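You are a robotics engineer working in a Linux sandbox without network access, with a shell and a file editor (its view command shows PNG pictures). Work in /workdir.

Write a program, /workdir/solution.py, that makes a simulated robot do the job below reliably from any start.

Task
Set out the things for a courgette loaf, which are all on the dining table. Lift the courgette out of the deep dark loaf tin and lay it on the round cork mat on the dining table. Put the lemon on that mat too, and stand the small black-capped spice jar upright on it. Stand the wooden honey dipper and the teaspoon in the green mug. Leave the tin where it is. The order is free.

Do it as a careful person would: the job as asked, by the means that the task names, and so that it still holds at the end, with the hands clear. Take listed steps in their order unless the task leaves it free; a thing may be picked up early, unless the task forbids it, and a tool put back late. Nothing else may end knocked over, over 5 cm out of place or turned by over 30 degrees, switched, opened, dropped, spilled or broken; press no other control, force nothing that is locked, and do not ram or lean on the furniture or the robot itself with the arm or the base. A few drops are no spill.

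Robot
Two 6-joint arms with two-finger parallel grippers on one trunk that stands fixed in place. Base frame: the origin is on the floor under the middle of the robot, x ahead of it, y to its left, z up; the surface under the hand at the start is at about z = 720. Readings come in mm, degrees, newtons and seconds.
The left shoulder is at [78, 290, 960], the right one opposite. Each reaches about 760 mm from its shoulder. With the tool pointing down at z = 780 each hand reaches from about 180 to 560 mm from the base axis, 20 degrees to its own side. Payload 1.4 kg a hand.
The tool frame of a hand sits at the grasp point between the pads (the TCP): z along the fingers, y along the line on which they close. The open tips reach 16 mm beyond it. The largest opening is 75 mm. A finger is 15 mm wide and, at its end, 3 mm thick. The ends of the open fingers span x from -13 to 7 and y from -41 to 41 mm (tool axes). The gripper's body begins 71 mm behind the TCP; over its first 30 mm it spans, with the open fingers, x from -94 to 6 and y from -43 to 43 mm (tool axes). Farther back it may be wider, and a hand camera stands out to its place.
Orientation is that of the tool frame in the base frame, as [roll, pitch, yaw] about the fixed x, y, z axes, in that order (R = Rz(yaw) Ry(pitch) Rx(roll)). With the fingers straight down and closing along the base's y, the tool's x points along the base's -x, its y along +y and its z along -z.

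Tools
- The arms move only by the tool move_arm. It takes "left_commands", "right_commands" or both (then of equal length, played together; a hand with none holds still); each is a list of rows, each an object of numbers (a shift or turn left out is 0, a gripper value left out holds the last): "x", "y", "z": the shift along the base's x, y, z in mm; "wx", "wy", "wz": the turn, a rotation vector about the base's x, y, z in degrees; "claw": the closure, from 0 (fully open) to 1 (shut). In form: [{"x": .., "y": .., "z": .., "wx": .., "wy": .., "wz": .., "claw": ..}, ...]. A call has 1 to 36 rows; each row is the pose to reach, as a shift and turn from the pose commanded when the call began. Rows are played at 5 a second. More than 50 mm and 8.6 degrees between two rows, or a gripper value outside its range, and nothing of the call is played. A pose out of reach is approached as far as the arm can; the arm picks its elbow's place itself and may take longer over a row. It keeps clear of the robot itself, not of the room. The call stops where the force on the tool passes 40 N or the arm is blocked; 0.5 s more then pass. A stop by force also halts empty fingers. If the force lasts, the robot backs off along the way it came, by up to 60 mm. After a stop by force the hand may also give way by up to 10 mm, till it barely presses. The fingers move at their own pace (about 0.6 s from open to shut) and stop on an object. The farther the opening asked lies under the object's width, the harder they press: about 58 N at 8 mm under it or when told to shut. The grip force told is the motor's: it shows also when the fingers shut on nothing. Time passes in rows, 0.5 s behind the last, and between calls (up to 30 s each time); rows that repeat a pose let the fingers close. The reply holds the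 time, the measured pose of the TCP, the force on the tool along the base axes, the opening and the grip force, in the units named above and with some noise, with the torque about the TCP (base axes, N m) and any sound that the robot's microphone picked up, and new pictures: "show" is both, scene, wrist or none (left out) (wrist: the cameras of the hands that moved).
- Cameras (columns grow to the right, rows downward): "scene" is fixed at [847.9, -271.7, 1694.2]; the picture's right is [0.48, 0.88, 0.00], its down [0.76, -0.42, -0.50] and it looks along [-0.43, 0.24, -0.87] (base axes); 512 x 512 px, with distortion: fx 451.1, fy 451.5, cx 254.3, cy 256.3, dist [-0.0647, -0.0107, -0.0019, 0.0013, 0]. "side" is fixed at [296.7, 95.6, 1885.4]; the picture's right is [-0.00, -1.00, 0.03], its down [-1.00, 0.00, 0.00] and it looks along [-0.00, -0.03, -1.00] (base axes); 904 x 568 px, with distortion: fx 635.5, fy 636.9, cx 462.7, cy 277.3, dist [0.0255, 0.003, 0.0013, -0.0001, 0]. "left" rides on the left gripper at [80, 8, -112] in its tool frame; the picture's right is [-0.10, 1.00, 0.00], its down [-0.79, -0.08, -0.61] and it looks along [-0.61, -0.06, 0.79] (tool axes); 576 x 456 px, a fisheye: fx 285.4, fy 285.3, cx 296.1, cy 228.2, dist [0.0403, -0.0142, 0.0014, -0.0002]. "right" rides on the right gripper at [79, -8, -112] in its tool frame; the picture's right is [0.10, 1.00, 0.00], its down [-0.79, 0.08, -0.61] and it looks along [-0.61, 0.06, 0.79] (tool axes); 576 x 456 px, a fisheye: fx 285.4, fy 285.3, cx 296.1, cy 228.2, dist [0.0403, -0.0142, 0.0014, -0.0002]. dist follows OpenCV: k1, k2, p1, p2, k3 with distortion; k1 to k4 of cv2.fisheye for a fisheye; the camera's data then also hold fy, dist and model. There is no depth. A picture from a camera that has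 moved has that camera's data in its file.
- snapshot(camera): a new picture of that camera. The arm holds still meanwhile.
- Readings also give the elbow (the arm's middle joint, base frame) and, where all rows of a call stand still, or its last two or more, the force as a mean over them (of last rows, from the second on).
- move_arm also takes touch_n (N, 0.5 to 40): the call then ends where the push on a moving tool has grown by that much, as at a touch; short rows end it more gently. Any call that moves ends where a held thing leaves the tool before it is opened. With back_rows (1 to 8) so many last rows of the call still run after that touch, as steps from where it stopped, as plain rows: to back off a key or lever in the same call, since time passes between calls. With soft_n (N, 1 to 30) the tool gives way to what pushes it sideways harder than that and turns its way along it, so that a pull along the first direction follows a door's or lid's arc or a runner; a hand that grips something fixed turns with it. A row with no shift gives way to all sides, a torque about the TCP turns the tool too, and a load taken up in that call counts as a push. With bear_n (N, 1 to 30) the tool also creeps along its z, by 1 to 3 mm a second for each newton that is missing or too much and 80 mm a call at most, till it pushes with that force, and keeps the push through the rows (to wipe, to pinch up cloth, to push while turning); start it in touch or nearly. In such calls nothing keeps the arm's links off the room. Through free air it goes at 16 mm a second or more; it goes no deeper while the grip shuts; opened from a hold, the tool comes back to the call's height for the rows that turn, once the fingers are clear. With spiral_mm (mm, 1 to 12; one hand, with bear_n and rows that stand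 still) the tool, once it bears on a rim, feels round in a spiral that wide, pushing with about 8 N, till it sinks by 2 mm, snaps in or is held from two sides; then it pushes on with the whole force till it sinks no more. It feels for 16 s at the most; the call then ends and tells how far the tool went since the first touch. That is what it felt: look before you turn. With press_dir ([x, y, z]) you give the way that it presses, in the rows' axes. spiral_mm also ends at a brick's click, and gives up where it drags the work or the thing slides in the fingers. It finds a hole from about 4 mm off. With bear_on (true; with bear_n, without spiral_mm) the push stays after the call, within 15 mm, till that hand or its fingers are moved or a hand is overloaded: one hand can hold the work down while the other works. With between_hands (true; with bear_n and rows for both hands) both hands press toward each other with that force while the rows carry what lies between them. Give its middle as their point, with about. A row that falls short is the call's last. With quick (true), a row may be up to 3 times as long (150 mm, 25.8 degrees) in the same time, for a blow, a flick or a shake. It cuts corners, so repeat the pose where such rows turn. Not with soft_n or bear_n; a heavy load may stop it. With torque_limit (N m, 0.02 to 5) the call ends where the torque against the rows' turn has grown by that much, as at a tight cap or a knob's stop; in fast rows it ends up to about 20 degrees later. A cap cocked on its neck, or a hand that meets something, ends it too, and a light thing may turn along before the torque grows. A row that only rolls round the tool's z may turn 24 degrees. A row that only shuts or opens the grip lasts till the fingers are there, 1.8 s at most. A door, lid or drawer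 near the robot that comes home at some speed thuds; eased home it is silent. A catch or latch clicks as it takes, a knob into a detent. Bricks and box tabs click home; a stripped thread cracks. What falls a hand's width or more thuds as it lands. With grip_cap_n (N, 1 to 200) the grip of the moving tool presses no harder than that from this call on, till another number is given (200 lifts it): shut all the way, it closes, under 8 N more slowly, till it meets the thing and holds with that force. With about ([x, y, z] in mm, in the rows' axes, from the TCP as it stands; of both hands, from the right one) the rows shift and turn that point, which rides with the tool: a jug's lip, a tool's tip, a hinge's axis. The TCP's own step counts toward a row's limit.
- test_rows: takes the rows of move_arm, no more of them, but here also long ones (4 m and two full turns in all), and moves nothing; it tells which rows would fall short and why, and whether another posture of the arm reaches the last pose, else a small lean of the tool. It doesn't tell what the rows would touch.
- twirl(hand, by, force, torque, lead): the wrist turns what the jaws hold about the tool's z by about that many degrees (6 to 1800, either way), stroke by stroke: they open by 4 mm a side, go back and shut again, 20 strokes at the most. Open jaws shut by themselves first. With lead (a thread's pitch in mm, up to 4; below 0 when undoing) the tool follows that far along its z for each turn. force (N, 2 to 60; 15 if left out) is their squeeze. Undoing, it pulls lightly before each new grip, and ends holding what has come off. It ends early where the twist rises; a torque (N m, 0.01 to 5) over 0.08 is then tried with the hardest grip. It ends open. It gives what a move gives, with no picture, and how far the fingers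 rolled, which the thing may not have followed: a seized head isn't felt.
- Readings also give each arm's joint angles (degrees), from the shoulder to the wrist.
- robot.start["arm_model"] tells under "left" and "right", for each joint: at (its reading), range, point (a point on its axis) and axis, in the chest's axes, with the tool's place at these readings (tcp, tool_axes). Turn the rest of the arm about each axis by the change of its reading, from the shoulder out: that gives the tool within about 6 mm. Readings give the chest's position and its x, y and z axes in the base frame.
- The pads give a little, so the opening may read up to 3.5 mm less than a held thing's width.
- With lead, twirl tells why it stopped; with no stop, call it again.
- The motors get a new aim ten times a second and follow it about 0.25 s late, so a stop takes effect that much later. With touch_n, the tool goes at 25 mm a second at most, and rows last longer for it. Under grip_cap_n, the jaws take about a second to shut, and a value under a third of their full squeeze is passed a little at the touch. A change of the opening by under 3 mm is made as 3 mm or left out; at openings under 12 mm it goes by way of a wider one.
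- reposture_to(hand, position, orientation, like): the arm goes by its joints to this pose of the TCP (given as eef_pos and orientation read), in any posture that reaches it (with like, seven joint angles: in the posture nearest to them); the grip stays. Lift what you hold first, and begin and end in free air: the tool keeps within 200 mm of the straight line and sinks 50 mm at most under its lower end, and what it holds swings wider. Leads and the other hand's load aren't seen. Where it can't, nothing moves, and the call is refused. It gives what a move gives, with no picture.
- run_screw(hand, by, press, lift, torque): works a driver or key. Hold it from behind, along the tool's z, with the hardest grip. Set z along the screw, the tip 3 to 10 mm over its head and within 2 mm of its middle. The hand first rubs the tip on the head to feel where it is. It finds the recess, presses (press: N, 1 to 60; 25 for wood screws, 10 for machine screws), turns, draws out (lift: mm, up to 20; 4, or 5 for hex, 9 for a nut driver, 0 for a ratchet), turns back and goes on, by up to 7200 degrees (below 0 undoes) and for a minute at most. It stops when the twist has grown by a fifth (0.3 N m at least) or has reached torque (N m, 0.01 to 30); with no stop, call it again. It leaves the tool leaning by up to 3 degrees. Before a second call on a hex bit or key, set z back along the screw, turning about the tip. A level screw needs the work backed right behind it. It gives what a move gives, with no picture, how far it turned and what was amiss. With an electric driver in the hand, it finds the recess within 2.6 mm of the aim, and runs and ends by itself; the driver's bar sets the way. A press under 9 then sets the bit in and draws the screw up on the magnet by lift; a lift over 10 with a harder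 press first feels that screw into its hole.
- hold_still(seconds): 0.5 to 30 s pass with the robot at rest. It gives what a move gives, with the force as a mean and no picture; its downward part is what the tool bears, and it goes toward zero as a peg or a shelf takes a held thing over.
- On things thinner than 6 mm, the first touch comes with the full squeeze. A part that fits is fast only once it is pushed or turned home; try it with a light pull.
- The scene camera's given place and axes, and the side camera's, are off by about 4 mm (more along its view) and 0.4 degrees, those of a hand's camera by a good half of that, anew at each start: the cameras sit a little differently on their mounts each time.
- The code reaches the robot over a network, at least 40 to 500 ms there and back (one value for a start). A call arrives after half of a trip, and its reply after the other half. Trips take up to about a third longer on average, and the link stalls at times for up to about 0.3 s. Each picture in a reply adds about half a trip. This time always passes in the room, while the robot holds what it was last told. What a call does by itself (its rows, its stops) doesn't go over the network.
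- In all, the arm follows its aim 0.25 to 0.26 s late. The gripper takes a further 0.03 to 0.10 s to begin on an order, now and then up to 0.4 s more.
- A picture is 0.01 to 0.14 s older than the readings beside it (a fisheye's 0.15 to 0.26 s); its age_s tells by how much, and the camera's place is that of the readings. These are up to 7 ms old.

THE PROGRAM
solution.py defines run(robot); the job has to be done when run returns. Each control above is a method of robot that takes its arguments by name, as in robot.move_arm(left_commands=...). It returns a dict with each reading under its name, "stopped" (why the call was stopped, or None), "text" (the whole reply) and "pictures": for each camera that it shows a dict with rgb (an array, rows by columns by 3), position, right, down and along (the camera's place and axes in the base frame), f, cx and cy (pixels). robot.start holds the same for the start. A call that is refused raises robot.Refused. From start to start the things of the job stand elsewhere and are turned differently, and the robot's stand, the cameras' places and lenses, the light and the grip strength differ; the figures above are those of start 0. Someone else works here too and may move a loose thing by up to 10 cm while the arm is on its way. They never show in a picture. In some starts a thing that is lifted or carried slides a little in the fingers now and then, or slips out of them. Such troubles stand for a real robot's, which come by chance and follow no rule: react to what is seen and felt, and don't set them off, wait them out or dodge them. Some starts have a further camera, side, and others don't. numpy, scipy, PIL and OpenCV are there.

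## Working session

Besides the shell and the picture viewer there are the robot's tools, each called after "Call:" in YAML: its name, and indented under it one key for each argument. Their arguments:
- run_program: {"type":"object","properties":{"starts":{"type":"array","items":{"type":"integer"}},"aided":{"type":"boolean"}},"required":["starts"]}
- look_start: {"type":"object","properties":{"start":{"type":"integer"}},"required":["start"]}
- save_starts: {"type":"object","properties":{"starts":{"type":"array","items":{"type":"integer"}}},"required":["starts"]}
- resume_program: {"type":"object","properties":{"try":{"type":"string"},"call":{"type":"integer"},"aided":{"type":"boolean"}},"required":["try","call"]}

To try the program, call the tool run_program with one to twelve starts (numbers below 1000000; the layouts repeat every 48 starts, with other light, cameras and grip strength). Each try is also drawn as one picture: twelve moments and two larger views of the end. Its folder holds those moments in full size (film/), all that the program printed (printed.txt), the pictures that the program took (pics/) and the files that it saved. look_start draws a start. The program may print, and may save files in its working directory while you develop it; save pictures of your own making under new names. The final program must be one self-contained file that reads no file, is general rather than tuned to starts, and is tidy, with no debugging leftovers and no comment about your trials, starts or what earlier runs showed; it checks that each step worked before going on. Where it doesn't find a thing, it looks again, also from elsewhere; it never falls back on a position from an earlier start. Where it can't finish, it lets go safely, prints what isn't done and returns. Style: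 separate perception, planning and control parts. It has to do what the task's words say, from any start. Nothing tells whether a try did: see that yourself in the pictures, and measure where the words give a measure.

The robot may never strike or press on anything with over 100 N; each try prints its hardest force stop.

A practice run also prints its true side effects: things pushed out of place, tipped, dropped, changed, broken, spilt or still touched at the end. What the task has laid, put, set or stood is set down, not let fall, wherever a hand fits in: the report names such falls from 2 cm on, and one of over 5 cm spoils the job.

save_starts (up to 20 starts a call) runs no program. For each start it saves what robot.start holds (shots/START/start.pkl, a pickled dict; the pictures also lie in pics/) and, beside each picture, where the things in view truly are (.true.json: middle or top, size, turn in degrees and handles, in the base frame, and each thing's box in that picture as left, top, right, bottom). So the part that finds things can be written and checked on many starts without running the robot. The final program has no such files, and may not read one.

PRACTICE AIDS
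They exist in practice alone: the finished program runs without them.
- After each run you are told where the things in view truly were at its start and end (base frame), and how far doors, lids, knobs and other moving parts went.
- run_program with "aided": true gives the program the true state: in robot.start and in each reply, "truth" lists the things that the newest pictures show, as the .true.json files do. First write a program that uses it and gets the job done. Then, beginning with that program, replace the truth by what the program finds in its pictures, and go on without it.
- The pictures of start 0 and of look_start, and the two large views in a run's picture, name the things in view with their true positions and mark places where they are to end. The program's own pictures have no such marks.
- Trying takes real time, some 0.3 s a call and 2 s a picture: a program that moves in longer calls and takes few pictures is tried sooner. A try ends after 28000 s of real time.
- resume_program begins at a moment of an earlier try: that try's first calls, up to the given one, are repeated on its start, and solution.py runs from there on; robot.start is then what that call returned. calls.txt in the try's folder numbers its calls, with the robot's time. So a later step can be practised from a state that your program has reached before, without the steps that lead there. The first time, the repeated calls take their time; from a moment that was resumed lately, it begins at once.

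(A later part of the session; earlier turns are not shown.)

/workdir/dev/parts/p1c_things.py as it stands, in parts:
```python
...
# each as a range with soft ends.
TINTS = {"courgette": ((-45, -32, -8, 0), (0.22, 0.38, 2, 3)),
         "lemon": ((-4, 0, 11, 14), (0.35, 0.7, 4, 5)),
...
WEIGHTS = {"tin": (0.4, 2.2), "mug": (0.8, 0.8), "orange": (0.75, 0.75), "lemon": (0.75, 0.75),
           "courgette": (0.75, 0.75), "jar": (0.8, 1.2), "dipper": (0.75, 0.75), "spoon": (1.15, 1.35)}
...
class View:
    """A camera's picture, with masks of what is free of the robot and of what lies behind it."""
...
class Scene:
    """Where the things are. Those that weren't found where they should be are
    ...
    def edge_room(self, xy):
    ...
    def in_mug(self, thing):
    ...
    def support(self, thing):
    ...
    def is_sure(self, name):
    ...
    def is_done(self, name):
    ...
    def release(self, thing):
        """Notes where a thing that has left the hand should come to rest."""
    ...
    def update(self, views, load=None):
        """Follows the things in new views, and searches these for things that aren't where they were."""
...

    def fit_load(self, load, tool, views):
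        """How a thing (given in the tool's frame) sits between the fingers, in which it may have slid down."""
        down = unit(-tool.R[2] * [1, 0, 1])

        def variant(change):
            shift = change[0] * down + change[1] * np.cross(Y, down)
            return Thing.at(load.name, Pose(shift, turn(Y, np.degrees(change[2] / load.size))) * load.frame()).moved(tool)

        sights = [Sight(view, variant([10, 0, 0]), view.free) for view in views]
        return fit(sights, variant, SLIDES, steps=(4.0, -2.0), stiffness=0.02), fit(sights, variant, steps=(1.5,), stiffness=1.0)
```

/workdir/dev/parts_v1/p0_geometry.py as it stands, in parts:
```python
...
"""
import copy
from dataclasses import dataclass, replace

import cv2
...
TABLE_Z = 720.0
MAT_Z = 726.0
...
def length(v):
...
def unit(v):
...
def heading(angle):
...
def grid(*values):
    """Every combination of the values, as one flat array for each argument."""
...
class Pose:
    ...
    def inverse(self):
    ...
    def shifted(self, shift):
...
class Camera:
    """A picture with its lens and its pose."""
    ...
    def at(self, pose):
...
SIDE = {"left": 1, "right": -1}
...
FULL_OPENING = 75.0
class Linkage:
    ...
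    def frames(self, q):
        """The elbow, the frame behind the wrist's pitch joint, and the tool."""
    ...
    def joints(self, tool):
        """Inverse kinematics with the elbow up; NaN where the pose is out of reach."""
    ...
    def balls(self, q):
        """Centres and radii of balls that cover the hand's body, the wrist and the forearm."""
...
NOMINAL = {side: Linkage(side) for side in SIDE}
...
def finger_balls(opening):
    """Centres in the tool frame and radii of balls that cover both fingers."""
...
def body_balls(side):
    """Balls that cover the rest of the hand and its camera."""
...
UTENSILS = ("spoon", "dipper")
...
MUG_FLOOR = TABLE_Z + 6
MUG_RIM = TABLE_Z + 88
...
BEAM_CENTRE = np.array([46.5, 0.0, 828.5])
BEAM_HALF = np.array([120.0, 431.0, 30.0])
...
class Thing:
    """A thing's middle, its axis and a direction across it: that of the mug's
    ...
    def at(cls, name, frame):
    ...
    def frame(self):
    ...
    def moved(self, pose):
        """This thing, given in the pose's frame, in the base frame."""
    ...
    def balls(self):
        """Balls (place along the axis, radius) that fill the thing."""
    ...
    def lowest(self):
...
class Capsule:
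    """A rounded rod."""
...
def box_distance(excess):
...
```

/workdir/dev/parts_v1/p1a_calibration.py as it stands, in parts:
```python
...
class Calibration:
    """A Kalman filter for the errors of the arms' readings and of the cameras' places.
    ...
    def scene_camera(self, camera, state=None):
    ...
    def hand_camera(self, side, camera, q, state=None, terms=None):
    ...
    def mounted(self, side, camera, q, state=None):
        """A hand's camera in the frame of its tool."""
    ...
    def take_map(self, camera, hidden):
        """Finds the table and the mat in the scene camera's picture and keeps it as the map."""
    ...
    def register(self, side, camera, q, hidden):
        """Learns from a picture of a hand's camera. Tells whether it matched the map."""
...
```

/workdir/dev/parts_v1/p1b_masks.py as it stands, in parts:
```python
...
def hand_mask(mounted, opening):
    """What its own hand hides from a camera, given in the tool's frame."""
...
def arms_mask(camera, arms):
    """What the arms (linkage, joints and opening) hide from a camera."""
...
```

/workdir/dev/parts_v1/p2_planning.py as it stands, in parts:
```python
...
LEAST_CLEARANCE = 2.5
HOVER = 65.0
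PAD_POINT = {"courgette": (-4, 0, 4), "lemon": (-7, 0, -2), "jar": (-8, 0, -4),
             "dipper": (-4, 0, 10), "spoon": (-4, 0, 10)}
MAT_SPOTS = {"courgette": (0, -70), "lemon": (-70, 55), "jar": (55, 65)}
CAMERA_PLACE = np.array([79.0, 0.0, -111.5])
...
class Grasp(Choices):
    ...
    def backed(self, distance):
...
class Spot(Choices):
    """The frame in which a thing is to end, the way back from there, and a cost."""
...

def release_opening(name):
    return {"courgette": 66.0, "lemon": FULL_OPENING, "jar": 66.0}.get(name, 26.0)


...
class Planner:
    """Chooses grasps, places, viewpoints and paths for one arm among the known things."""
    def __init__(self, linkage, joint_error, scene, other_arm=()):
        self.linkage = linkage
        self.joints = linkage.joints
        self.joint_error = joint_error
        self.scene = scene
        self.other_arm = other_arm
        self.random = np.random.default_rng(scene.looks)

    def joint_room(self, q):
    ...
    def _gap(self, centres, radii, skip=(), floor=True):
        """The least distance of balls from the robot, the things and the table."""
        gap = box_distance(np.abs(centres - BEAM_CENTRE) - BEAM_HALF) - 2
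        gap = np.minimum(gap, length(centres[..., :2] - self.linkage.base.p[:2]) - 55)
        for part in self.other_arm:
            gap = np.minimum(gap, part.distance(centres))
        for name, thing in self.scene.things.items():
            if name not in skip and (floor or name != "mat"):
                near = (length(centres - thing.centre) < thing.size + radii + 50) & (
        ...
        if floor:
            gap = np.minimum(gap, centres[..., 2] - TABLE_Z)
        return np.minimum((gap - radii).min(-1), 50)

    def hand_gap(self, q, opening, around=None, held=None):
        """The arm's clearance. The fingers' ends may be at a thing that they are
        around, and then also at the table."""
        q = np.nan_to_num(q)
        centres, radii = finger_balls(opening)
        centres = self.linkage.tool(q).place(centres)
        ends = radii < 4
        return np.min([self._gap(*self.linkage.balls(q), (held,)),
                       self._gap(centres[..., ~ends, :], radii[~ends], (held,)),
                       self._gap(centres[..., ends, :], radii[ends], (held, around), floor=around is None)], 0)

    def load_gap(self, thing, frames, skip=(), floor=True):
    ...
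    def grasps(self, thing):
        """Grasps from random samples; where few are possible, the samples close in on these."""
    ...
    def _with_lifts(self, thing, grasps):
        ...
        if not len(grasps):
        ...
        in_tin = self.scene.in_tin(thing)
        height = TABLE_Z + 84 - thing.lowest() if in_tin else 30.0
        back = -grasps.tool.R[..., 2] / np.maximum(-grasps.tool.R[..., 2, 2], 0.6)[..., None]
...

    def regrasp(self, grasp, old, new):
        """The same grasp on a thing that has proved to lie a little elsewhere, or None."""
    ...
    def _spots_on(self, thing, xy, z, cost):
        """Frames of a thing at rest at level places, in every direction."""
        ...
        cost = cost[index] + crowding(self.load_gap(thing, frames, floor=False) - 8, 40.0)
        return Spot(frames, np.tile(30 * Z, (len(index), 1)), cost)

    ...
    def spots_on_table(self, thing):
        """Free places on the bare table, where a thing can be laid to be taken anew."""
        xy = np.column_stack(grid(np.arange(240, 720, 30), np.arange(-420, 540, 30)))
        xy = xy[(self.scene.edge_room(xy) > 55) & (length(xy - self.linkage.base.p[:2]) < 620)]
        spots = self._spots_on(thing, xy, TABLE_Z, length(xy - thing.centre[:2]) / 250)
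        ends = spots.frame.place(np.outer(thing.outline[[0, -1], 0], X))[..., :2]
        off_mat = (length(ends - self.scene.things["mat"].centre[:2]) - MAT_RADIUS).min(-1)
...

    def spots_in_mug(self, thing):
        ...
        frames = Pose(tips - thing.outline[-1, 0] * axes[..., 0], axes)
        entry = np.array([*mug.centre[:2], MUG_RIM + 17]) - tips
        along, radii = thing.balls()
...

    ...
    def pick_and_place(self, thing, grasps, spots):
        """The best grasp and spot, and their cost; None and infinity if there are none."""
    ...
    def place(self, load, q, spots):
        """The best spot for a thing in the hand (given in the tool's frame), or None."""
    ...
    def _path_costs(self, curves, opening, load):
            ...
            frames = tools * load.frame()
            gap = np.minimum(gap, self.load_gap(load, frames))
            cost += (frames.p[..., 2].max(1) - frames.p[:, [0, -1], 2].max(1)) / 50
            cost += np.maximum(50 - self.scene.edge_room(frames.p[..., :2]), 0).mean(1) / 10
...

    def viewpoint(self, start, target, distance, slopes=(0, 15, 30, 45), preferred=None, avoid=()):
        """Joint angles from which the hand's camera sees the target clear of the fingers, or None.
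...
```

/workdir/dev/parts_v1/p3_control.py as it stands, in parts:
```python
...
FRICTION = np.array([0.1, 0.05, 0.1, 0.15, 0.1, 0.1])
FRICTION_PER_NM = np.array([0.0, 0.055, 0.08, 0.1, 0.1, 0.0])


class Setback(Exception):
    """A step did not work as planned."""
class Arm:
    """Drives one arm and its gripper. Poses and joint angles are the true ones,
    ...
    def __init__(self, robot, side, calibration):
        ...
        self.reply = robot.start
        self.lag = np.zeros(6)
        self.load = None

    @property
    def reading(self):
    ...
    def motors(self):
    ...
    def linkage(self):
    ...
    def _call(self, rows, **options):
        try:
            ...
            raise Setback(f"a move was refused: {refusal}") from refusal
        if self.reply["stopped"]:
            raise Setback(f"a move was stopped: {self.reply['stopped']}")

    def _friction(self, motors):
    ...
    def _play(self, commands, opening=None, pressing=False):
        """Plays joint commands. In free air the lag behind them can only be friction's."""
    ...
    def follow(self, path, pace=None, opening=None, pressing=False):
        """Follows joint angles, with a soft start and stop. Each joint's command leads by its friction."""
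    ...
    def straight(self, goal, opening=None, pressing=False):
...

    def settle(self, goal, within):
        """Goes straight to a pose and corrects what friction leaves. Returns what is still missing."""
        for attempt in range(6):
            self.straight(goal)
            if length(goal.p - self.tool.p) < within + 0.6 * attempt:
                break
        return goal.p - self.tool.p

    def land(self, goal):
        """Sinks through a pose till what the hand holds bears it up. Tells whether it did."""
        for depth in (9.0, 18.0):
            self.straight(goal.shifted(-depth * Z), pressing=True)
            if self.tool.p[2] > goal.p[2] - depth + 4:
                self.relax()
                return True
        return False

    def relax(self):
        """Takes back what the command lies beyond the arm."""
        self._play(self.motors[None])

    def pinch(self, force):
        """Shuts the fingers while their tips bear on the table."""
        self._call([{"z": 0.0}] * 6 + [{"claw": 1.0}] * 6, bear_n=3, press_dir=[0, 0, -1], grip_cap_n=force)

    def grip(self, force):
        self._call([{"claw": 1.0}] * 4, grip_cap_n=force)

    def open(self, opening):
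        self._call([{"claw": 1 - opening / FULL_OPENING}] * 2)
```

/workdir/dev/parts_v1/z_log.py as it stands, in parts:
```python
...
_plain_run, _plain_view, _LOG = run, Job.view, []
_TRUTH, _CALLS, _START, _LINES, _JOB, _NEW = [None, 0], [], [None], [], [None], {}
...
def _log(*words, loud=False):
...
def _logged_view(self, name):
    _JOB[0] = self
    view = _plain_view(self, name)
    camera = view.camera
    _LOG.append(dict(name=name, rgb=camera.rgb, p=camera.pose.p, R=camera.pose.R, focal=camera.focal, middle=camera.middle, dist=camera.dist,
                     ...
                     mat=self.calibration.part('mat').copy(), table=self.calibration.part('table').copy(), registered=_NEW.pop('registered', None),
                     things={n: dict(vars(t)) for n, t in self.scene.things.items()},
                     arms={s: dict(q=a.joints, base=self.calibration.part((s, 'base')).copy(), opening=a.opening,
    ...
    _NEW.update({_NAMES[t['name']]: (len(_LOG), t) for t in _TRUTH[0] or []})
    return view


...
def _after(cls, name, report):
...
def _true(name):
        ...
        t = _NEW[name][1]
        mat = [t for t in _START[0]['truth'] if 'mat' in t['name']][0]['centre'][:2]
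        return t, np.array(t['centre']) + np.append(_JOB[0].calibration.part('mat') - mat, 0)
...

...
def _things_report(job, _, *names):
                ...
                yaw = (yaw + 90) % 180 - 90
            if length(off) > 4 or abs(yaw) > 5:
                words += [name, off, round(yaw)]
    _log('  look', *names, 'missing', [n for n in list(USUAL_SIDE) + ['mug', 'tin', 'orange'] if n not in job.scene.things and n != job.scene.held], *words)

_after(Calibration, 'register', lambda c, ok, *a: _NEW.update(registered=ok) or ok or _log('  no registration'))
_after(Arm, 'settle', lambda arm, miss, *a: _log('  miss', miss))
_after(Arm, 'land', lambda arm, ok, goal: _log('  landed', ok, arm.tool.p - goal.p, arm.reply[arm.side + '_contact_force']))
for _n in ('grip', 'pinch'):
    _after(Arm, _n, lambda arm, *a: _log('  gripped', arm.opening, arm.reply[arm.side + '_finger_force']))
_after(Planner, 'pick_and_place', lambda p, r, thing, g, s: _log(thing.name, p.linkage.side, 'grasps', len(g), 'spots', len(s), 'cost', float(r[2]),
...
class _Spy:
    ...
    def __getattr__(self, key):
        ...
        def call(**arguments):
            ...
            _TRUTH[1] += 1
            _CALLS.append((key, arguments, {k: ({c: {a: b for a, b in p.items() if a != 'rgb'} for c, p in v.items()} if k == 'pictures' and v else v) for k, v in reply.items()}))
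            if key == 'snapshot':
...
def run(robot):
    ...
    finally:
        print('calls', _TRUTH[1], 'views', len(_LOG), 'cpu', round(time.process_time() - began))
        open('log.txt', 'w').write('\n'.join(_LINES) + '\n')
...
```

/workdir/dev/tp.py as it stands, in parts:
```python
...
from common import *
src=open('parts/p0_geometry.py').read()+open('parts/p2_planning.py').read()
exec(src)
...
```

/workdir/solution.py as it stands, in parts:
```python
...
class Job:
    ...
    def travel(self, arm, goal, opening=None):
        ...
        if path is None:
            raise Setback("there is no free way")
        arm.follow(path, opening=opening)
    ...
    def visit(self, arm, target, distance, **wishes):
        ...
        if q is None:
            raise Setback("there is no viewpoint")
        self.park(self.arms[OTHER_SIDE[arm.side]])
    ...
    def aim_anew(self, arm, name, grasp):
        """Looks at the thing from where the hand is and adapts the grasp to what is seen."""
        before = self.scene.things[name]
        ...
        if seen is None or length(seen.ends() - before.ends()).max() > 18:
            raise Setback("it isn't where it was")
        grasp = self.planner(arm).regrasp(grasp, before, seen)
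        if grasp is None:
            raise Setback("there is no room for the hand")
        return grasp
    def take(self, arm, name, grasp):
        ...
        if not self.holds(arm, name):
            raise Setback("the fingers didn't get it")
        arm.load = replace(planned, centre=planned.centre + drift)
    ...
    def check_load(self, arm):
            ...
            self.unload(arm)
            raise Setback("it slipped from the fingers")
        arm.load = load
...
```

View /workdir/dev/a.png

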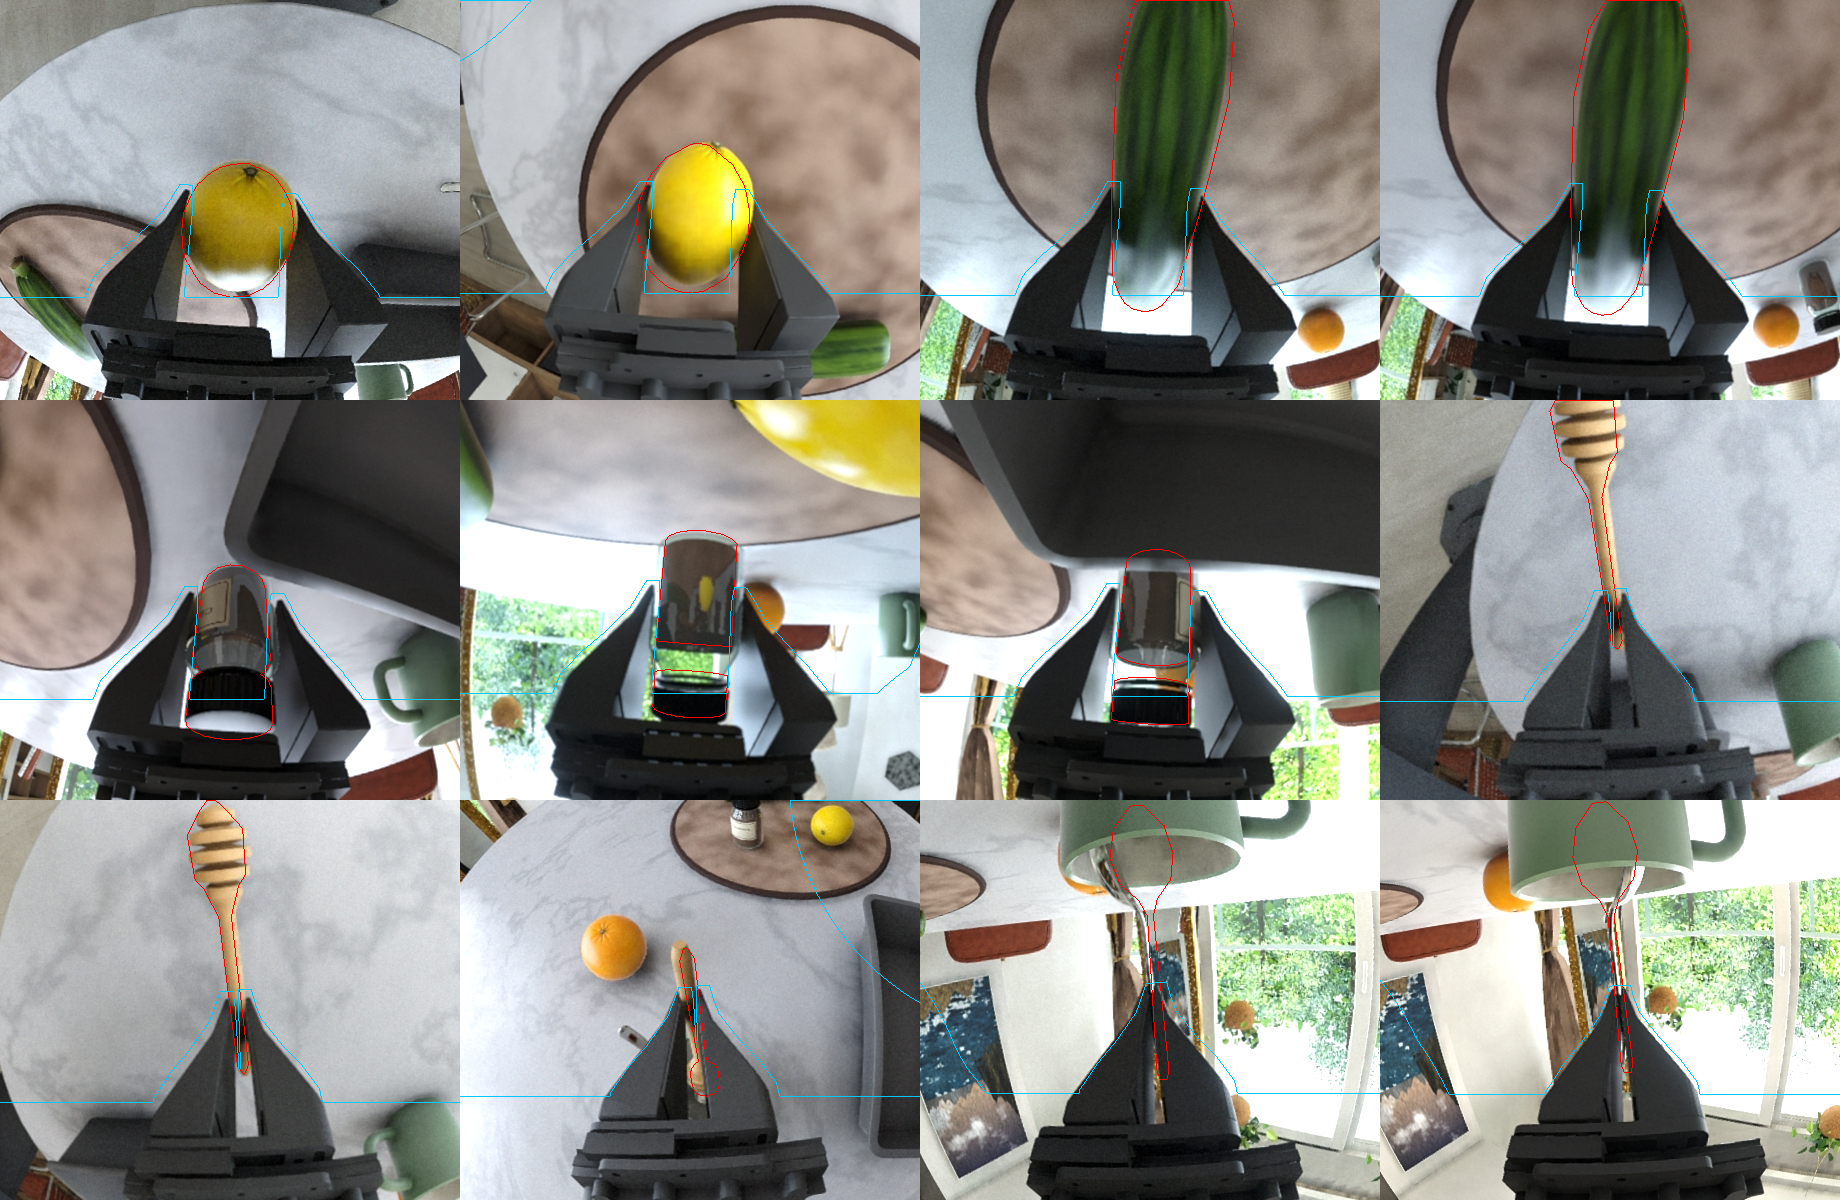

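```bash
cd /workdir/dev; python3 - <<'E'
p='parts/p2_planning.py'; s=open(p).read()
def rep(a,b,n=1):
    global s
    assert s.count(a)==n,(a,s.count(a)); s=s.replace(a,b)
rep('''HOVER = 65.0
''','''HOVER = 65.0
# How high a thing is carried, and how far it may slide down in the fingers unnoticed.
LIFT, SLIDE = 45.0, 18.0
''')
rep('''            gap = np.minimum(gap, centres[..., 2] - TABLE_Z)
''','''            gap = np.minimum(gap, centres[..., 2] - (TABLE_Z if self.scene.things else MUG_RIM))
''')
rep('''        """The arm's clearance. The fingers' ends may be at a thing that they are
        around, and then also at the table."""
        q = np.nan_to_num(q)
        centres, radii = finger_balls(opening)
        centres = self.linkage.tool(q).place(centres)
        ends = radii < 4
        return np.min([self._gap(*self.linkage.balls(q), (held,)),
''','''        """The arm's clearance. The fingers' ends may be at a thing that they are around,
        and then also at the table. The robot itself shuns its beam by its readings."""
        q = np.nan_to_num(q)
        fingers, radii = finger_balls(opening)
        centres = self.linkage.tool(q).place(fingers)
        ends = radii < 4
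        body, body_radii = self.linkage.balls(q)
        nominal = NOMINAL[self.linkage.side].tool(q - self.joint_error)
        return np.min([(beam_distance(nominal.place(fingers)) - radii).min(-1),
                       (beam_distance(nominal.place(self.body[:, :3])) - self.body[:, 3]).min(-1),
                       self._gap(body, body_radii, (held,)),
''')
rep('''        gap = box_distance(np.abs(centres - BEAM_CENTRE) - BEAM_HALF) - 2
        gap = np.minimum(gap, length(centres[..., :2] - self.linkage.base.p[:2]) - 55)
''','''        gap = np.minimum(beam_distance(centres), length(centres[..., :2] - self.linkage.base.p[:2]) - 55)
''')
rep('''        self.joints = linkage.joints
''','''        self.joints = linkage.joints
        self.body = body_balls(linkage.side)
''')
rep('''def release_opening(name):''','''def beam_distance(points):
    return box_distance(np.abs(points - BEAM_CENTRE) - BEAM_HALF) - 2


def release_opening(name):''')
rep("height = TABLE_Z + 84 - thing.lowest() if in_tin else 30.0","height = TABLE_Z + 84 + SLIDE - thing.lowest() if in_tin else LIFT")
rep("np.tile(30 * Z, (len(index), 1))","np.tile(LIFT * Z, (len(index), 1))")
rep("MUG_RIM + 17]) - tips","MUG_RIM + 12 + SLIDE]) - tips")
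rep('''        """Free places on the bare table, where a thing can be laid to be taken anew."""
        xy = np.column_stack(grid(np.arange(240, 720, 30), np.arange(-420, 540, 30)))
        xy = xy[(self.scene.edge_room(xy) > 55) & (length(xy - self.linkage.base.p[:2]) < 620)]
        spots = self._spots_on(thing, xy, TABLE_Z, length(xy - thing.centre[:2]) / 250)
''','''        """Free places on the bare table, where a thing can be laid to be taken anew with ease."""
        xy = np.column_stack(grid(np.arange(270, 720, 30), np.arange(-420, 540, 30)))
        reach = length(xy - self.linkage.base.p[:2])
        usable = (self.scene.edge_room(xy) > 55) & (reach < 620)
        spots = self._spots_on(thing, xy[usable], TABLE_Z, ((reach[usable] - 380) / 90) ** 2)
''')
rep('''            gap = np.minimum(gap, self.load_gap(load, frames))
''','''            gap = np.min([gap, self.load_gap(load, frames), self.load_gap(load, frames.shifted(-SLIDE * Z))], 0)
''')
rep('''    def viewpoint(self, start''','''    def way_out(self, q, opening, around):
        """The pose to which the hand can draw back most safely."""
        tool = self.linkage.tool(q)
        ways = unit(np.outer([1, 1, 0.4, 0], -tool.R[:, 2]) + np.outer([0, 0.4, 1, 1], Z))
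        ways = np.vstack([HOVER * ways, 0.5 * HOVER * ways])
        q = self.joints(tool.shifted(np.array([0.3, 0.6, 1.0])[:, None, None] * ways))
        gaps = np.minimum(self.hand_gap(q, opening, around, around), 8).sum(0)
        return tool.shifted(ways[(gaps + np.minimum(self.joint_room(q).min((0, 2)), 0) - 0.3 * np.arange(8)).argmax()])

    def viewpoint(self, start''')
open(p,'w').write(s)

p='parts/p3_control.py'; s=open(p).read()
rep('''        self.lag = np.zeros(6)
        self.load = None
''','''        self.lag = np.zeros(6)
        self.load = None
        self.slipped = False
''')
rep('''        if self.reply["stopped"]:
            raise''','''        if self.reply["stopped"]:
            self.slipped |= "left the tool" in self.reply["stopped"]
            raise''')
a=s.index('    def settle(self')
s=s[:a]+'''    def settle(self, goal, within):
        """Goes straight to a pose and corrects what friction leaves."""
        for attempt in range(6):
            self.straight(goal)
            miss = length(goal.p - self.tool.p)
            if miss < within + 0.6 * attempt:
                break
            if attempt and miss > 10:
                raise Setback("something holds the hand back")

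    def land(self, goal):
        """Sinks through a pose, step by step, till what the hand holds bears it up."""
        self.straight(goal.shifted(28 * Z))
        for height in np.arange(21, -30, -7):
            before = self.tool.p[2]
            self.straight(goal.shifted(height * Z), pressing=True)
            if self.tool.p[2] > max(goal.p[2] + height + 4, before - 3):
                return self.relax()
        raise Setback("nothing bears it up")

    def relax(self):
        """Takes back what the command lies beyond the arm."""
        self._play(self.motors[None])

    def bear_down(self):
        """Sets the fingertips lightly on the table."""
        self._call([{"z": 0.0}] * 6, **ON_THE_TABLE)

    def grip(self, force, on_the_table=False):
        """Shuts the fingers, which they do slowly under a small force."""
        self.slipped = False
        rows = [{"claw": 1.0}] * (14 if force < 8 else 8)
        self._call(rows, grip_cap_n=force, **(ON_THE_TABLE if on_the_table else {}))

    def open(self, opening):
        self._call([{"claw": 1 - opening / FULL_OPENING}] * 2)
'''
rep('''FRICTION_PER_NM = np.array([0.0, 0.055, 0.08, 0.1, 0.1, 0.0])
''','''FRICTION_PER_NM = np.array([0.0, 0.055, 0.08, 0.1, 0.1, 0.0])
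ON_THE_TABLE = {"bear_n": 3, "press_dir": [0, 0, -1]}
''')
open(p,'w').write(s)

p='parts/p0_geometry.py'; s=open(p).read()
rep("import copy\n","import copy\nfrom contextlib import suppress\n")
open(p,'w').write(s)
E
cat > parts/p4_job.py <<'E'


# ----------------------------------------------------------------------------
# The job
# ----------------------------------------------------------------------------

# The things in the order of work, each with the arm that is tried first.
USUAL_SIDE = {"courgette": "right", "lemon": "right", "jar": "right", "dipper": "left", "spoon": "left"}
OTHER_SIDE = {"left": "right", "right": "left"}
GRIP_FORCE = {"courgette": 16, "lemon": 10, "jar": 20, "dipper": 15, "spoon": 7}
HELD_WIDTH = {"courgette": (28, 54), "lemon": (42, 72), "jar": (30, 52), "dipper": (3, 16), "spoon": (0.4, 16)}
MASS = {"courgette": 0.25, "lemon": 0.11, "jar": 0.1, "dipper": 0.02, "spoon": 0.02}
SURVEY = {"left": [(540, 260), (400, 60), (270, 200)], "right": [(500, -160), (470, 60), (270, -20)]}
OUTSKIRTS = [(380, 330), (650, 120), (350, -260), (650, -200), (560, -420), (230, 100)]
PARKED = np.array([60.0, -5, 95, 80, 0, 0])
ROUNDS, ATTEMPTS = 3, 4


class Job:
    def __init__(self, robot):
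        self.robot = robot
        self.calibration = Calibration()
        self.arms = {side: Arm(robot, side, self.calibration) for side in SIDE}
        self.scene = Scene(self.calibration)
        self.missing = set()

    # Looking

    def view(self, name):
        """A new view of a camera, and whether the camera's place could be checked in it."""
        camera = Camera(self.robot.snapshot(camera=name)["pictures"][name])
        others = [(arm.linkage, arm.joints, arm.opening) for arm in self.arms.values() if arm.side != name]
        if name == "scene":
            hidden = arms_mask(self.calibration.scene_camera(camera), others)
            if self.calibration.map is None:
                self.calibration.take_map(camera, hidden)
            return View(name, self.calibration.scene_camera(camera), hidden, self.calibration), True
        arm = self.arms[name]
        hidden = (hand_mask(self.calibration.mounted(name, camera, arm.motors), arm.opening)
                  | arms_mask(self.calibration.hand_camera(name, camera, arm.motors), others))
        checked = self.calibration.register(name, camera, arm.motors, hidden)
        return View(name, self.calibration.hand_camera(name, camera, arm.motors), hidden, self.calibration), checked

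    def look(self, *names):
        views = [self.view(name)[0] for name in names]
        loads = [arm.load.moved(arm.tool) for arm in self.arms.values() if arm.load]
        self.scene.update(views, *loads)
        return views

    def survey(self):
        """Looks over the table with every camera, which also shows where the hands truly are."""
        self.park_both()
        views = [self.view("scene")]
        for arm in self.arms.values():
            for xy in SURVEY[arm.side]:
                with suppress(Setback):
                    self.visit(arm, np.array([*xy, TABLE_Z]), 340)
                    views.append(self.view(arm.side))
        self.scene.update([view for view, checked in views if checked])

    def find(self, name):
        """Looks for a thing from ever other places, till it is seen. Tells whether it was."""
        thing, lines = self.scene.things.get(name), []
        targets = [thing.centre] * 3 if thing else []
        targets += [np.array([*xy, TABLE_Z]) for xy in SURVEY["left"] + SURVEY["right"] + OUTSKIRTS]
        for count, target in enumerate(targets):
            if self.scene.is_sure(name) or name in self.missing:
                break
            with suppress(Setback):
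                if count == 2:
                    self.park_both()
                    self.look("scene")
                if not self.scene.is_sure(name):
                    arm = self.arms["left" if target[1] > 30 else "right"]
                    self.visit(arm, target, 400 if name == "tin" else 270, avoid=lines[-2:])
                    lines.append(target - self.look(arm.side, "scene")[0].camera.pose.p)
        if not self.scene.is_sure(name):
            self.missing.add(name)
        return self.scene.is_sure(name)

    # Moving

    def planner(self, arm):
        other = self.arms[OTHER_SIDE[arm.side]]
        elbow, wrist, tool = other.linkage.frames(other.joints)
        parts = [Capsule(other.linkage.base.p, elbow, 60), Capsule(elbow, wrist.p, 60),
                 Capsule(wrist.p, tool.p, 60), Capsule(*tool.place(np.array([[-75.0, 0, -90], [80, 0, -120]])), 45)]
        return Planner(arm.linkage, arm.joint_error, self.scene, parts)

    def travel(self, arm, goal, opening=FULL_OPENING):
        opening = arm.opening if arm.load else opening
        path = self.planner(arm).path(arm.joints, goal, max(arm.opening, opening), arm.load)
        if path is None:
            raise Setback("there is no free way")
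        arm.follow(path, opening=None if arm.load else opening)

    def draw_back(self, arm, name=None):
        arm.straight(self.planner(arm).way_out(arm.joints, arm.opening, name))

    def park(self, arm):
        goal = PARKED * [SIDE[arm.side], 1, 1, 1, 1, 1]
        for _ in range(3):
            if length(goal - arm.motors) < 6:
                return
            try:
                self.travel(arm, goal + arm.joint_error)
            except Setback:
                with suppress(Setback):
                    self.draw_back(arm)

    def park_both(self):
        for arm in self.arms.values():
            self.park(arm)

    def visit(self, arm, target, distance, **wishes):
        self.park(self.arms[OTHER_SIDE[arm.side]])
        q = self.planner(arm).viewpoint(arm.joints, target, distance, **wishes)
        if q is None:
            raise Setback("there is no viewpoint")
        self.travel(arm, q)

    # Taking

    def choose(self, name):
        """An arm and a grasp that get the thing to its goal, else such as get it to a better place."""
        thing = self.scene.things[name]
        for spots in (Planner.goal_spots, Planner.spots_on_table):
            for side in (USUAL_SIDE[name], OTHER_SIDE[USUAL_SIDE[name]]):
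                self.park(self.arms[OTHER_SIDE[side]])
                planner = self.planner(self.arms[side])
                grasp, _, _ = planner.pick_and_place(thing, planner.grasps(thing), spots(planner, thing))
                if grasp is not None:
                    return self.arms[side], grasp
        return None, None

    def aim_anew(self, arm, name, grasp):
        """Looks at the thing from where the hand is and adapts the grasp to what is seen."""
        before = self.scene.things[name]
        self.look(arm.side)
        seen = self.scene.things[name]
        if not self.scene.is_sure(name) or length(seen.ends() - before.ends()).max() > 18:
            raise Setback("it isn't where it was")
        grasp = self.planner(arm).regrasp(grasp, before, seen)
        if grasp is None:
            raise Setback("there is no room for the hand")
        return grasp

    def take(self, arm, name, grasp):
        """Picks a thing up. Returns the spot from which it came."""
        self.travel(arm, arm.linkage.joints(grasp.backed(HOVER)), grasp.opening)
        above = 5 * Z * (name in UTENSILS)
        for back in (30, 0):
            grasp = self.aim_anew(arm, name, grasp)
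            arm.settle(grasp.backed(back).shifted(above), 2.5)
        grasp = self.aim_anew(arm, name, grasp)
        if length(grasp.tool.p + above - arm.tool.p) > 4:
            arm.settle(grasp.tool.shifted(above), 2.5)
        if name in UTENSILS:
            arm.bear_down()
        if arm.tool.p[2] > grasp.tool.p[2] + 8:
            raise Setback("the fingers don't get down to it")
        arm.grip(GRIP_FORCE[name], on_the_table=name in UTENSILS)
        if not HELD_WIDTH[name][0] < arm.opening < HELD_WIDTH[name][1]:
            raise Setback("the fingers didn't get it")
        drift = (grasp.tool.p - arm.tool.p) @ arm.tool.R * [1, 0, 1]
        arm.load = Thing.at(name, grasp.hold.inverse().shifted(drift))
        self.calibration.load[arm.side] = MASS[name]
        self.scene.take(name)
        origin = Spot(arm.tool * arm.load.frame(), grasp.lift, 0.0)
        with suppress(Setback):
            arm.settle(arm.tool.shifted(grasp.lift), 6)
        return origin

    # Putting

    @staticmethod
    def holds(arm):
        return not arm.slipped and arm.opening > HELD_WIDTH["spoon"][0]

    def check_load(self, arm):
        """Makes sure that the thing is still in the hand, and looks how it sits there."""
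        if not self.holds(arm):
            raise Setback("it slipped from the fingers")
        views = self.look(arm.side, "scene")
        if arm.load.name in UTENSILS:
            arm.load = self.scene.fit_load(arm.load, arm.tool, views)

    def go_above(self, arm, spot):
        self.travel(arm, arm.linkage.joints((spot.frame * arm.load.frame().inverse()).shifted(spot.entry)))

    def lay_down(self, arm, spot):
        self.go_above(arm, spot)
        before = dict(self.scene.things)
        self.check_load(arm)
        if any(length(thing.centre - before.get(name, thing).centre) > 20 for name, thing in self.scene.things.items()):
            raise Setback("something has been moved")
        arm.land(spot.frame * arm.load.frame().inverse())

    def stand_in_mug(self, arm, spot):
        planned = self.scene.things["mug"].centre
        self.go_above(arm, spot)
        for stage, depths in enumerate([(0, 0.55), (1,)]):
            before = arm.load
            self.check_load(arm)
            shift = self.scene.things["mug"].centre - planned
            if not self.scene.is_sure("mug") or length(shift) > 12:
                raise Setback("the mug isn't where it was")
            if length(arm.load.ends() - before.ends()).max() > 12:
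                raise Setback("it has moved in the fingers")
            tool = spot.frame.shifted(shift) * arm.load.frame().inverse()
            if stage == 0:
                arm.settle(tool.shifted(spot.entry), 2.5)
                arm.straight(tool.shifted(0.55 * spot.entry))
            else:
                arm.straight(tool, pressing=True)
        if arm.load.moved(arm.tool).lowest() > MUG_FLOOR + 38:
            raise Setback("something is in its way in the mug")
        arm.relax()

    def deliver(self, arm, origin):
        """Sets the load down at its goal; failing that on the table, or where it came from."""
        for spots in [Planner.goal_spots] * 3 + [Planner.spots_on_table] * 2 + [None] * 2:
            into_mug = spots is Planner.goal_spots and arm.load.name in UTENSILS
            try:
                self.check_load(arm)
                if into_mug and not self.scene.is_sure("mug"):
                    self.park(arm)
                    continue
                planner = self.planner(arm)
                spot = planner.place(arm.load, arm.joints, spots(planner, arm.load)) if spots else origin
                if spot is not None:
                    return (self.stand_in_mug if into_mug else self.lay_down)(arm, spot)
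            except Setback:
                if not self.holds(arm):
                    raise
                with suppress(Setback):
                    rise = (MUG_RIM + 12 + SLIDE if into_mug else MAT_Z + LIFT) - arm.load.moved(arm.tool).lowest()
                    arm.straight(arm.tool.shifted(max(rise, 0) * Z))
        load = arm.load.moved(arm.tool)
        arm.land(arm.tool.shifted((self.scene.support(load) - load.lowest()) * Z))

    def let_go(self, arm, name):
        if arm.load:
            self.scene.release(arm.load.moved(arm.tool))
            arm.load, self.calibration.load[arm.side] = None, 0.0
        with suppress(Setback):
            if arm.opening < release_opening(name) - 3:
                arm.open(release_opening(name))
            self.draw_back(arm, name)

    # The whole

    def set_out(self, name):
        """Brings one thing to its goal, and looks whether it is there."""
        for _ in range(ATTEMPTS):
            for other in WEIGHTS:
                self.find(other)
            needed = [name, "mug"] if name in UTENSILS else [name]
            if self.scene.is_done(name) or not all(map(self.scene.is_sure, needed)):
                return
            arm, grasp = self.choose(name)
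            if arm is None:
                return
            try:
                self.deliver(arm, self.take(arm, name, grasp))
                self.let_go(arm, name)
                if name not in UTENSILS:
                    self.look(arm.side, "scene")
            except Setback:
                self.let_go(arm, name)
                self.scene.doubted.add(name)
        self.find(name)

    def run(self):
        self.survey()
        for _ in range(ROUNDS):
            self.missing.clear()
            for name in USUAL_SIDE:
                self.set_out(name)
            self.park_both()
            self.look("scene")
            undone = [name for name in USUAL_SIDE if not self.scene.is_done(name)]
            if not undone:
                return
        print("Not done:", ", ".join(undone))


def run(robot):
    Job(robot).run()
E
python3 - <<'E'
p='/workdir/dev/parts/p1c_things.py'; s=open(p).read()
old=s[s.index('    def fit_load(self, load, tool, views):'):]
s=s.replace(old,'''    def fit_load(self, load, tool, views):
        return load
''')
open(p,'w').write(s)
p='/workdir/dev/parts/z_log.py'; s=open(p).read()
def rep(a,b,n=1):
    global s
    assert s.count(a)==n,(a,s.count(a)); s=s.replace(a,b)
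rep("    view = _plain_view(self, name)\n","    view, checked = _plain_view(self, name)\n")
rep("    return view\n","    return view, checked\n")
rep("things={n: dict(vars(t)) for n, t in self.scene.things.items()},","things={n: dict(vars(t)) for n, t in self.scene.things.items()}, doubted=set(self.scene.doubted), unseen=set(self.scene.unseen),")
rep("""'missing', [n for n in list(USUAL_SIDE) + ['mug', 'tin', 'orange'] if n not in job.scene.things and n != job.scene.held], *words)""",
    """*(('doubted', sorted(job.scene.doubted)) if job.scene.doubted else ()), *(('unseen', sorted(job.scene.unseen)) if job.scene.unseen else ()), *words)""")
rep("_after(Arm, 'settle', lambda arm, miss, *a: _log('  miss', miss))","_after(Arm, 'settle', lambda arm, _, goal, *a: _log('  miss', goal.p - arm.tool.p))")
rep("""for _n in ('grip', 'pinch'):
    _after(Arm, _n, lambda arm, *a: _log('  gripped', arm.opening, arm.reply[arm.side + '_finger_force']))""",
"""_after(Arm, 'grip', lambda arm, *a, **k: _log('  gripped', arm.opening, arm.reply[arm.side + '_finger_force']))
_after(Job, 'visit', lambda job, _, arm, target, *a, **k: _log('  visit', arm.side, target))
_after(Job, 'survey', _things_report)
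_after(Job, 'stand_in_mug', lambda job, _, arm, spot: _log('  stood', arm.load.moved(arm.tool).centre - spot.frame.p, arm.reply[arm.side + '_contact_force']))""")
rep("            if length(off) > 4 or abs(yaw) > 5:","            if name in ('lemon',):\n                off = off + 3.5 * heading(t['yaw'])\n            if job.scene.in_mug(th):\n                words += [name + '(mug)', off, round(yaw)] if length(off) > 10 else []\n            elif length(off) > 4 or abs(yaw) > 5:")
rep("print('calls', _TRUTH[1], 'views', len(_LOG), 'cpu', round(time.process_time() - began))","print('calls', _TRUTH[1], 'views', len(_LOG), 'cpu', round(time.process_time() - began))")
rep("    mat = [t","    mat = [t")
open(p,'w').write(s)
E
./build.sh dev; time python3 tp.py "range(0,24)" > /tmp/a.txt 2>&1 & python3 tp.py "range(24,48)" > /tmp/b.txt 2>&1; wait; cat /tmp/a.txt /tmp/b.txt
```

```text
  2239  12680 110724 /workdir/solution.py
 0 | cou  3.3( 2.8) | lem 17.9(17.4) SK31 | jar  0.2( 0.0) | spol NONE g0 99.0 | spor NONE g0 99.0 | dip  0.7( 0.1) a  90 s-33 8s
 1 | cou  3.5( 3.0) | lem  1.6( 1.1) | jar  0.5( 0.1) | spo  6.2( 4.9) a  58 s-32 | dip  6.8( 2.1) SK24 a 101 s-28 5s
 2 | cou  3.2( 2.8) | lem  4.7( 4.3) SK17 | jar  0.4( 0.0) | spo  1.4( 0.9) SK-11 a  77 s-26 | dip  3.8( 0.3) a  89 s-30 5s
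 3 | cou  3.5( 3.0) | lem  0.7( 0.4) | jar  0.5( 0.3) | spo  1.4( 0.3) a  94 s-24 | dip 13.0( 5.3) a 117 s-40 3s
 4 | cou  3.5( 3.0) | lem  0.8( 0.4) | jar  0.7( 0.2) | spo  0.7( 0.3) a  72 s-30 | dip  4.9( 0.7) a 111 s-33 4s
 5 | cou  3.9( 3.3) | lem  0.9( 0.4) | jar  0.6( 0.1) | spo  1.1( 0.3) a  88 s-28 | dip  4.1( 0.7) a  98 s-30 5s
 6 | cou  3.7( 3.1) | lem  1.1( 0.8) | jar  0.4( 0.0) | spo  8.1( 7.1) a  93 s-27 | dip  4.2( 0.4) a  92 s-40 5s
 7 | cou  3.5( 3.0) | lem  0.8( 0.4) | jar  0.5( 0.1) | spo  1.0( 0.4) a  71 s-27 | dip  6.6( 2.1) a 110 s-26 4s
 8 | cou  6.7( 6.1) | lem  0.7( 0.3) | jar  0.5( 0.3) | spo  0.9( 0.4) a  66 s-25 | dip  6.3( 2.3) a -67 s-59 4s
 9 | cou  5.1( 4.5) | lem  1.3( 0.9) | jar  0.5( 0.3) | spo  2.5( 1.9) a  58 s-39 | dip  6.3( 2.4) a -73 s-36 4s
10 | cou  3.2( 2.8) | lem  0.8( 0.4) | jar  0.2( 0.0) | spo 10.0( 4.5) a -83 s-32 | dip  5.5( 1.5) a 104 s-39 5s
11 | cou  5.1( 4.6) | lem  0.8( 0.4) | jar  0.7( 0.4) | spo  0.8( 0.1) a  81 s-24 | dip  6.2( 2.1) a -67 s-48 4s
12 | cou  5.1( 4.6) | lem  0.8( 0.4) | jar  1.1( 0.6) | spo  5.9( 5.4) SK-25 a  67 s-33 | dip  4.8( 0.8) a 107 s-41 4s
13 | cou  3.5( 3.0) | lem  0.7( 0.4) | jar  0.5( 0.1) | spo  9.9( 9.0) SK-47 a  90 s-24 | dip  4.0( 0.2) a  95 s-34 4s
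14 | cou  5.1( 4.6) | lem  0.7( 0.3) | jar  0.4( 0.1) | spo  0.9( 0.6) a  66 s-31 | dip  4.4( 0.2) a 100 s-30 4s
15 | cou  3.6( 3.0) | lem  2.4( 2.1) | jar  0.4( 0.0) | spo  3.2( 2.7) a  70 s-33 | dip  4.3( 0.1) a  88 s-32 5s
16 | cou  5.1( 4.6) | lem  0.8( 0.4) | jar  0.6( 0.5) | spo  0.7( 0.3) a  72 s-30 | dip  6.1( 1.9) a -72 s-51 4s
17 | cou  3.6( 3.0) | lem  0.9( 0.6) | jar  0.2( 0.0) | spo  5.5( 5.2) a  67 s-29 | dip  6.1( 0.5) a 109 s-24 5s
18 | cou  3.6( 3.0) | lem  9.2( 8.7) SK-20 | jar  0.3( 0.1) | spo  6.4( 5.2) a  96 s-23 | dip  4.8( 0.7) a  65 s-44 5s
19 | cou  3.6( 3.0) | lem  0.8( 0.4) | jar  0.5( 0.1) | spo  1.0( 0.3) a  69 s-25 | dip  3.7( 0.2) a  87 s-38 4s
20 | cou  5.1( 4.5) | lem  1.8( 1.4) | jar  0.8( 0.5) | spo  0.9( 0.6) a  60 s-33 | dip  4.6( 0.6) a 104 s-43 5s
21 | cou  3.6( 3.0) | lem  8.1( 7.8) SK13 | jar  0.5( 0.3) | spo  3.8( 3.4) SK-16 a  62 s-22 | dip  5.9( 1.2) SK19 a  97 s-23 5s
22 | cou  5.1( 4.6) | lem  0.8( 0.4) | jar  1.2( 0.7) | spo  0.8( 0.4) a  62 s-28 | dip  6.3( 2.5) a -74 s-57 4s
23 | cou  3.6( 3.0) | lem  0.7( 0.4) | jar  1.0( 0.6) | spo  1.7( 1.0) a  86 s-27 | dip  4.1( 0.1) a  85 s-27 4s
24 | cou  3.6( 3.0) | lem  0.9( 0.6) | jar  1.2( 0.5) | spo  1.6( 0.7) a  88 s-24 | dip  7.3( 3.1) a -61 s-48 5s
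25 | cou  3.6( 3.0) | lem  0.7( 0.3) | jar  0.3( 0.0) | spo  3.1( 2.3) SK-19 a  65 s-21 | dip  5.0( 0.7) a 110 s-42 4s
26 | cou  3.7( 3.1) | lem  9.3( 8.8) SK14 | jar  0.4( 0.0) | spo 11.3(11.0) a  54 s-43 | dip 10.4( 6.3) SK18 a -66 s-30 5s
27 | cou  3.6( 3.0) | lem  0.7( 0.4) | jar  0.2( 0.0) | spo  0.9( 0.3) a  66 s-25 | dip  6.5( 2.5) a -69 s-49 4s
28 | cou  3.6( 3.0) | lem  1.9( 1.5) | jar  0.5( 0.1) | spol NONE g500 7.3 | spor NONE g350 2.0 | dip  2.9( 2.3) a -60 s-44 6s
29 | cou  5.1( 4.5) | lem  0.7( 0.4) | jar  0.4( 0.1) | spo  5.0( 3.4) SK21 a  99 s-19 | dip  6.6( 2.1) a -81 s-56 5s
30 | cou  6.7( 6.2) | lem  0.9( 0.4) | jar  3.3( 2.7) | spo  1.1( 0.7) a  65 s-36 | dipl NONE g154 0.9 | dipr NONE g0 99.0 5s
31 | cou  6.7( 6.1) | lem  0.7( 0.4) | jar  0.8( 0.4) | spo  0.7( 0.3) a  67 s-31 | dip  5.1( 1.2) a  65 s-44 4s
32 | cou  3.2( 2.8) | lem  0.7( 0.4) | jar  0.4( 0.0) | spo  3.9( 3.3) SK17 a  85 s-27 | dip  4.1( 0.5) a  71 s-31 4s
33 | cou  5.1( 4.6) | lem  0.7( 0.4) | jar  0.9( 0.4) | spo  0.8( 0.3) a  72 s-30 | dip  4.7( 0.5) a 100 s-30 4s
34 | cou  5.1( 4.5) | lem  0.7( 0.4) | jar  0.9( 0.4) | spo  1.1( 0.1) a  85 s-23 | dip  4.1( 0.1) a  88 s-32 4s
35 | cou  3.2( 2.8) | lem  0.7( 0.4) | jar  0.2( 0.1) | spo  2.5( 0.9) a 107 s-18 | dip  6.0( 2.3) a -73 s-58 5s
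36 | cou  5.1( 4.6) | lem  0.7( 0.4) | jar  0.8( 0.5) | spo  2.2( 0.6) a 100 s-26 | dip  7.0( 2.6) a 109 s-41 4s
37 | cou  3.5( 3.0) | lem  0.8( 0.4) | jar  0.5( 0.1) | spo  1.4( 0.5) a  71 s-27 | dip  4.0( 0.4) a  75 s-38 4s
38 | cou  3.2( 2.8) | lem  1.2( 0.8) | jar  0.3( 0.0) | spo  9.1( 3.1) a -76 s-33 | dip  3.6( 0.4) a  76 s-43 4s
39 | cou  3.6( 3.0) | lem  0.7( 0.3) | jar  0.2( 0.0) | spo  7.4( 6.8) a  56 s-37 | dip  5.9( 2.3) a -67 s-59 4s
40 | cou  3.2( 2.8) | lem  1.0( 0.5) | jar  0.4( 0.0) | spo  0.7( 0.3) a  65 s-26 | dip  4.0( 0.1) a  88 s-32 4s
41 | cou  3.9( 3.3) | lem  0.9( 0.4) | jar  0.4( 0.1) | spo  8.7( 6.4) SK-30 a  93 s-31 | dip  4.4( 0.1) a 105 s-21 4s
42 | cou  3.2( 2.8) | lem  0.9( 0.5) | jar  0.4( 0.1) | spo  0.9( 0.3) a  72 s-30 | dip  5.8( 2.0) a 100 s-25 5s
43 | cou  5.1( 4.5) | lem  2.1( 1.7) | jar  0.6( 0.2) | spo  0.6( 0.2) a  71 s-27 | dip  5.8( 1.9) a 104 s-39 5s
44 | cou  3.5( 3.0) | lem  0.8( 0.4) | jar  1.6( 1.1) | spo  0.8( 0.1) a  81 s-24 | dip  4.5( 0.6) a  65 s-44 4s
45 | cou  3.6( 3.0) | lem  0.8( 0.4) | jar  0.6( 0.1) | spo  0.8( 0.3) a  65 s-26 | dip  3.9( 0.4) a  72 s-34 4s
46 | cou  5.1( 4.5) | lem  0.7( 0.4) | jar  0.5( 0.1) | spo  0.8( 0.3) a  67 s-31 | dip  4.0( 0.3) a  67 s-35 4s
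47 | cou  3.6( 3.0) | lem  0.8( 0.5) | jar  0.5( 0.1) | spo  4.5( 2.4) a -70 s-34 | dip  6.2( 2.1) a -72 s-38 4s
real	1m49.125s
user	1m46.153s
sys	0m1.185s
```

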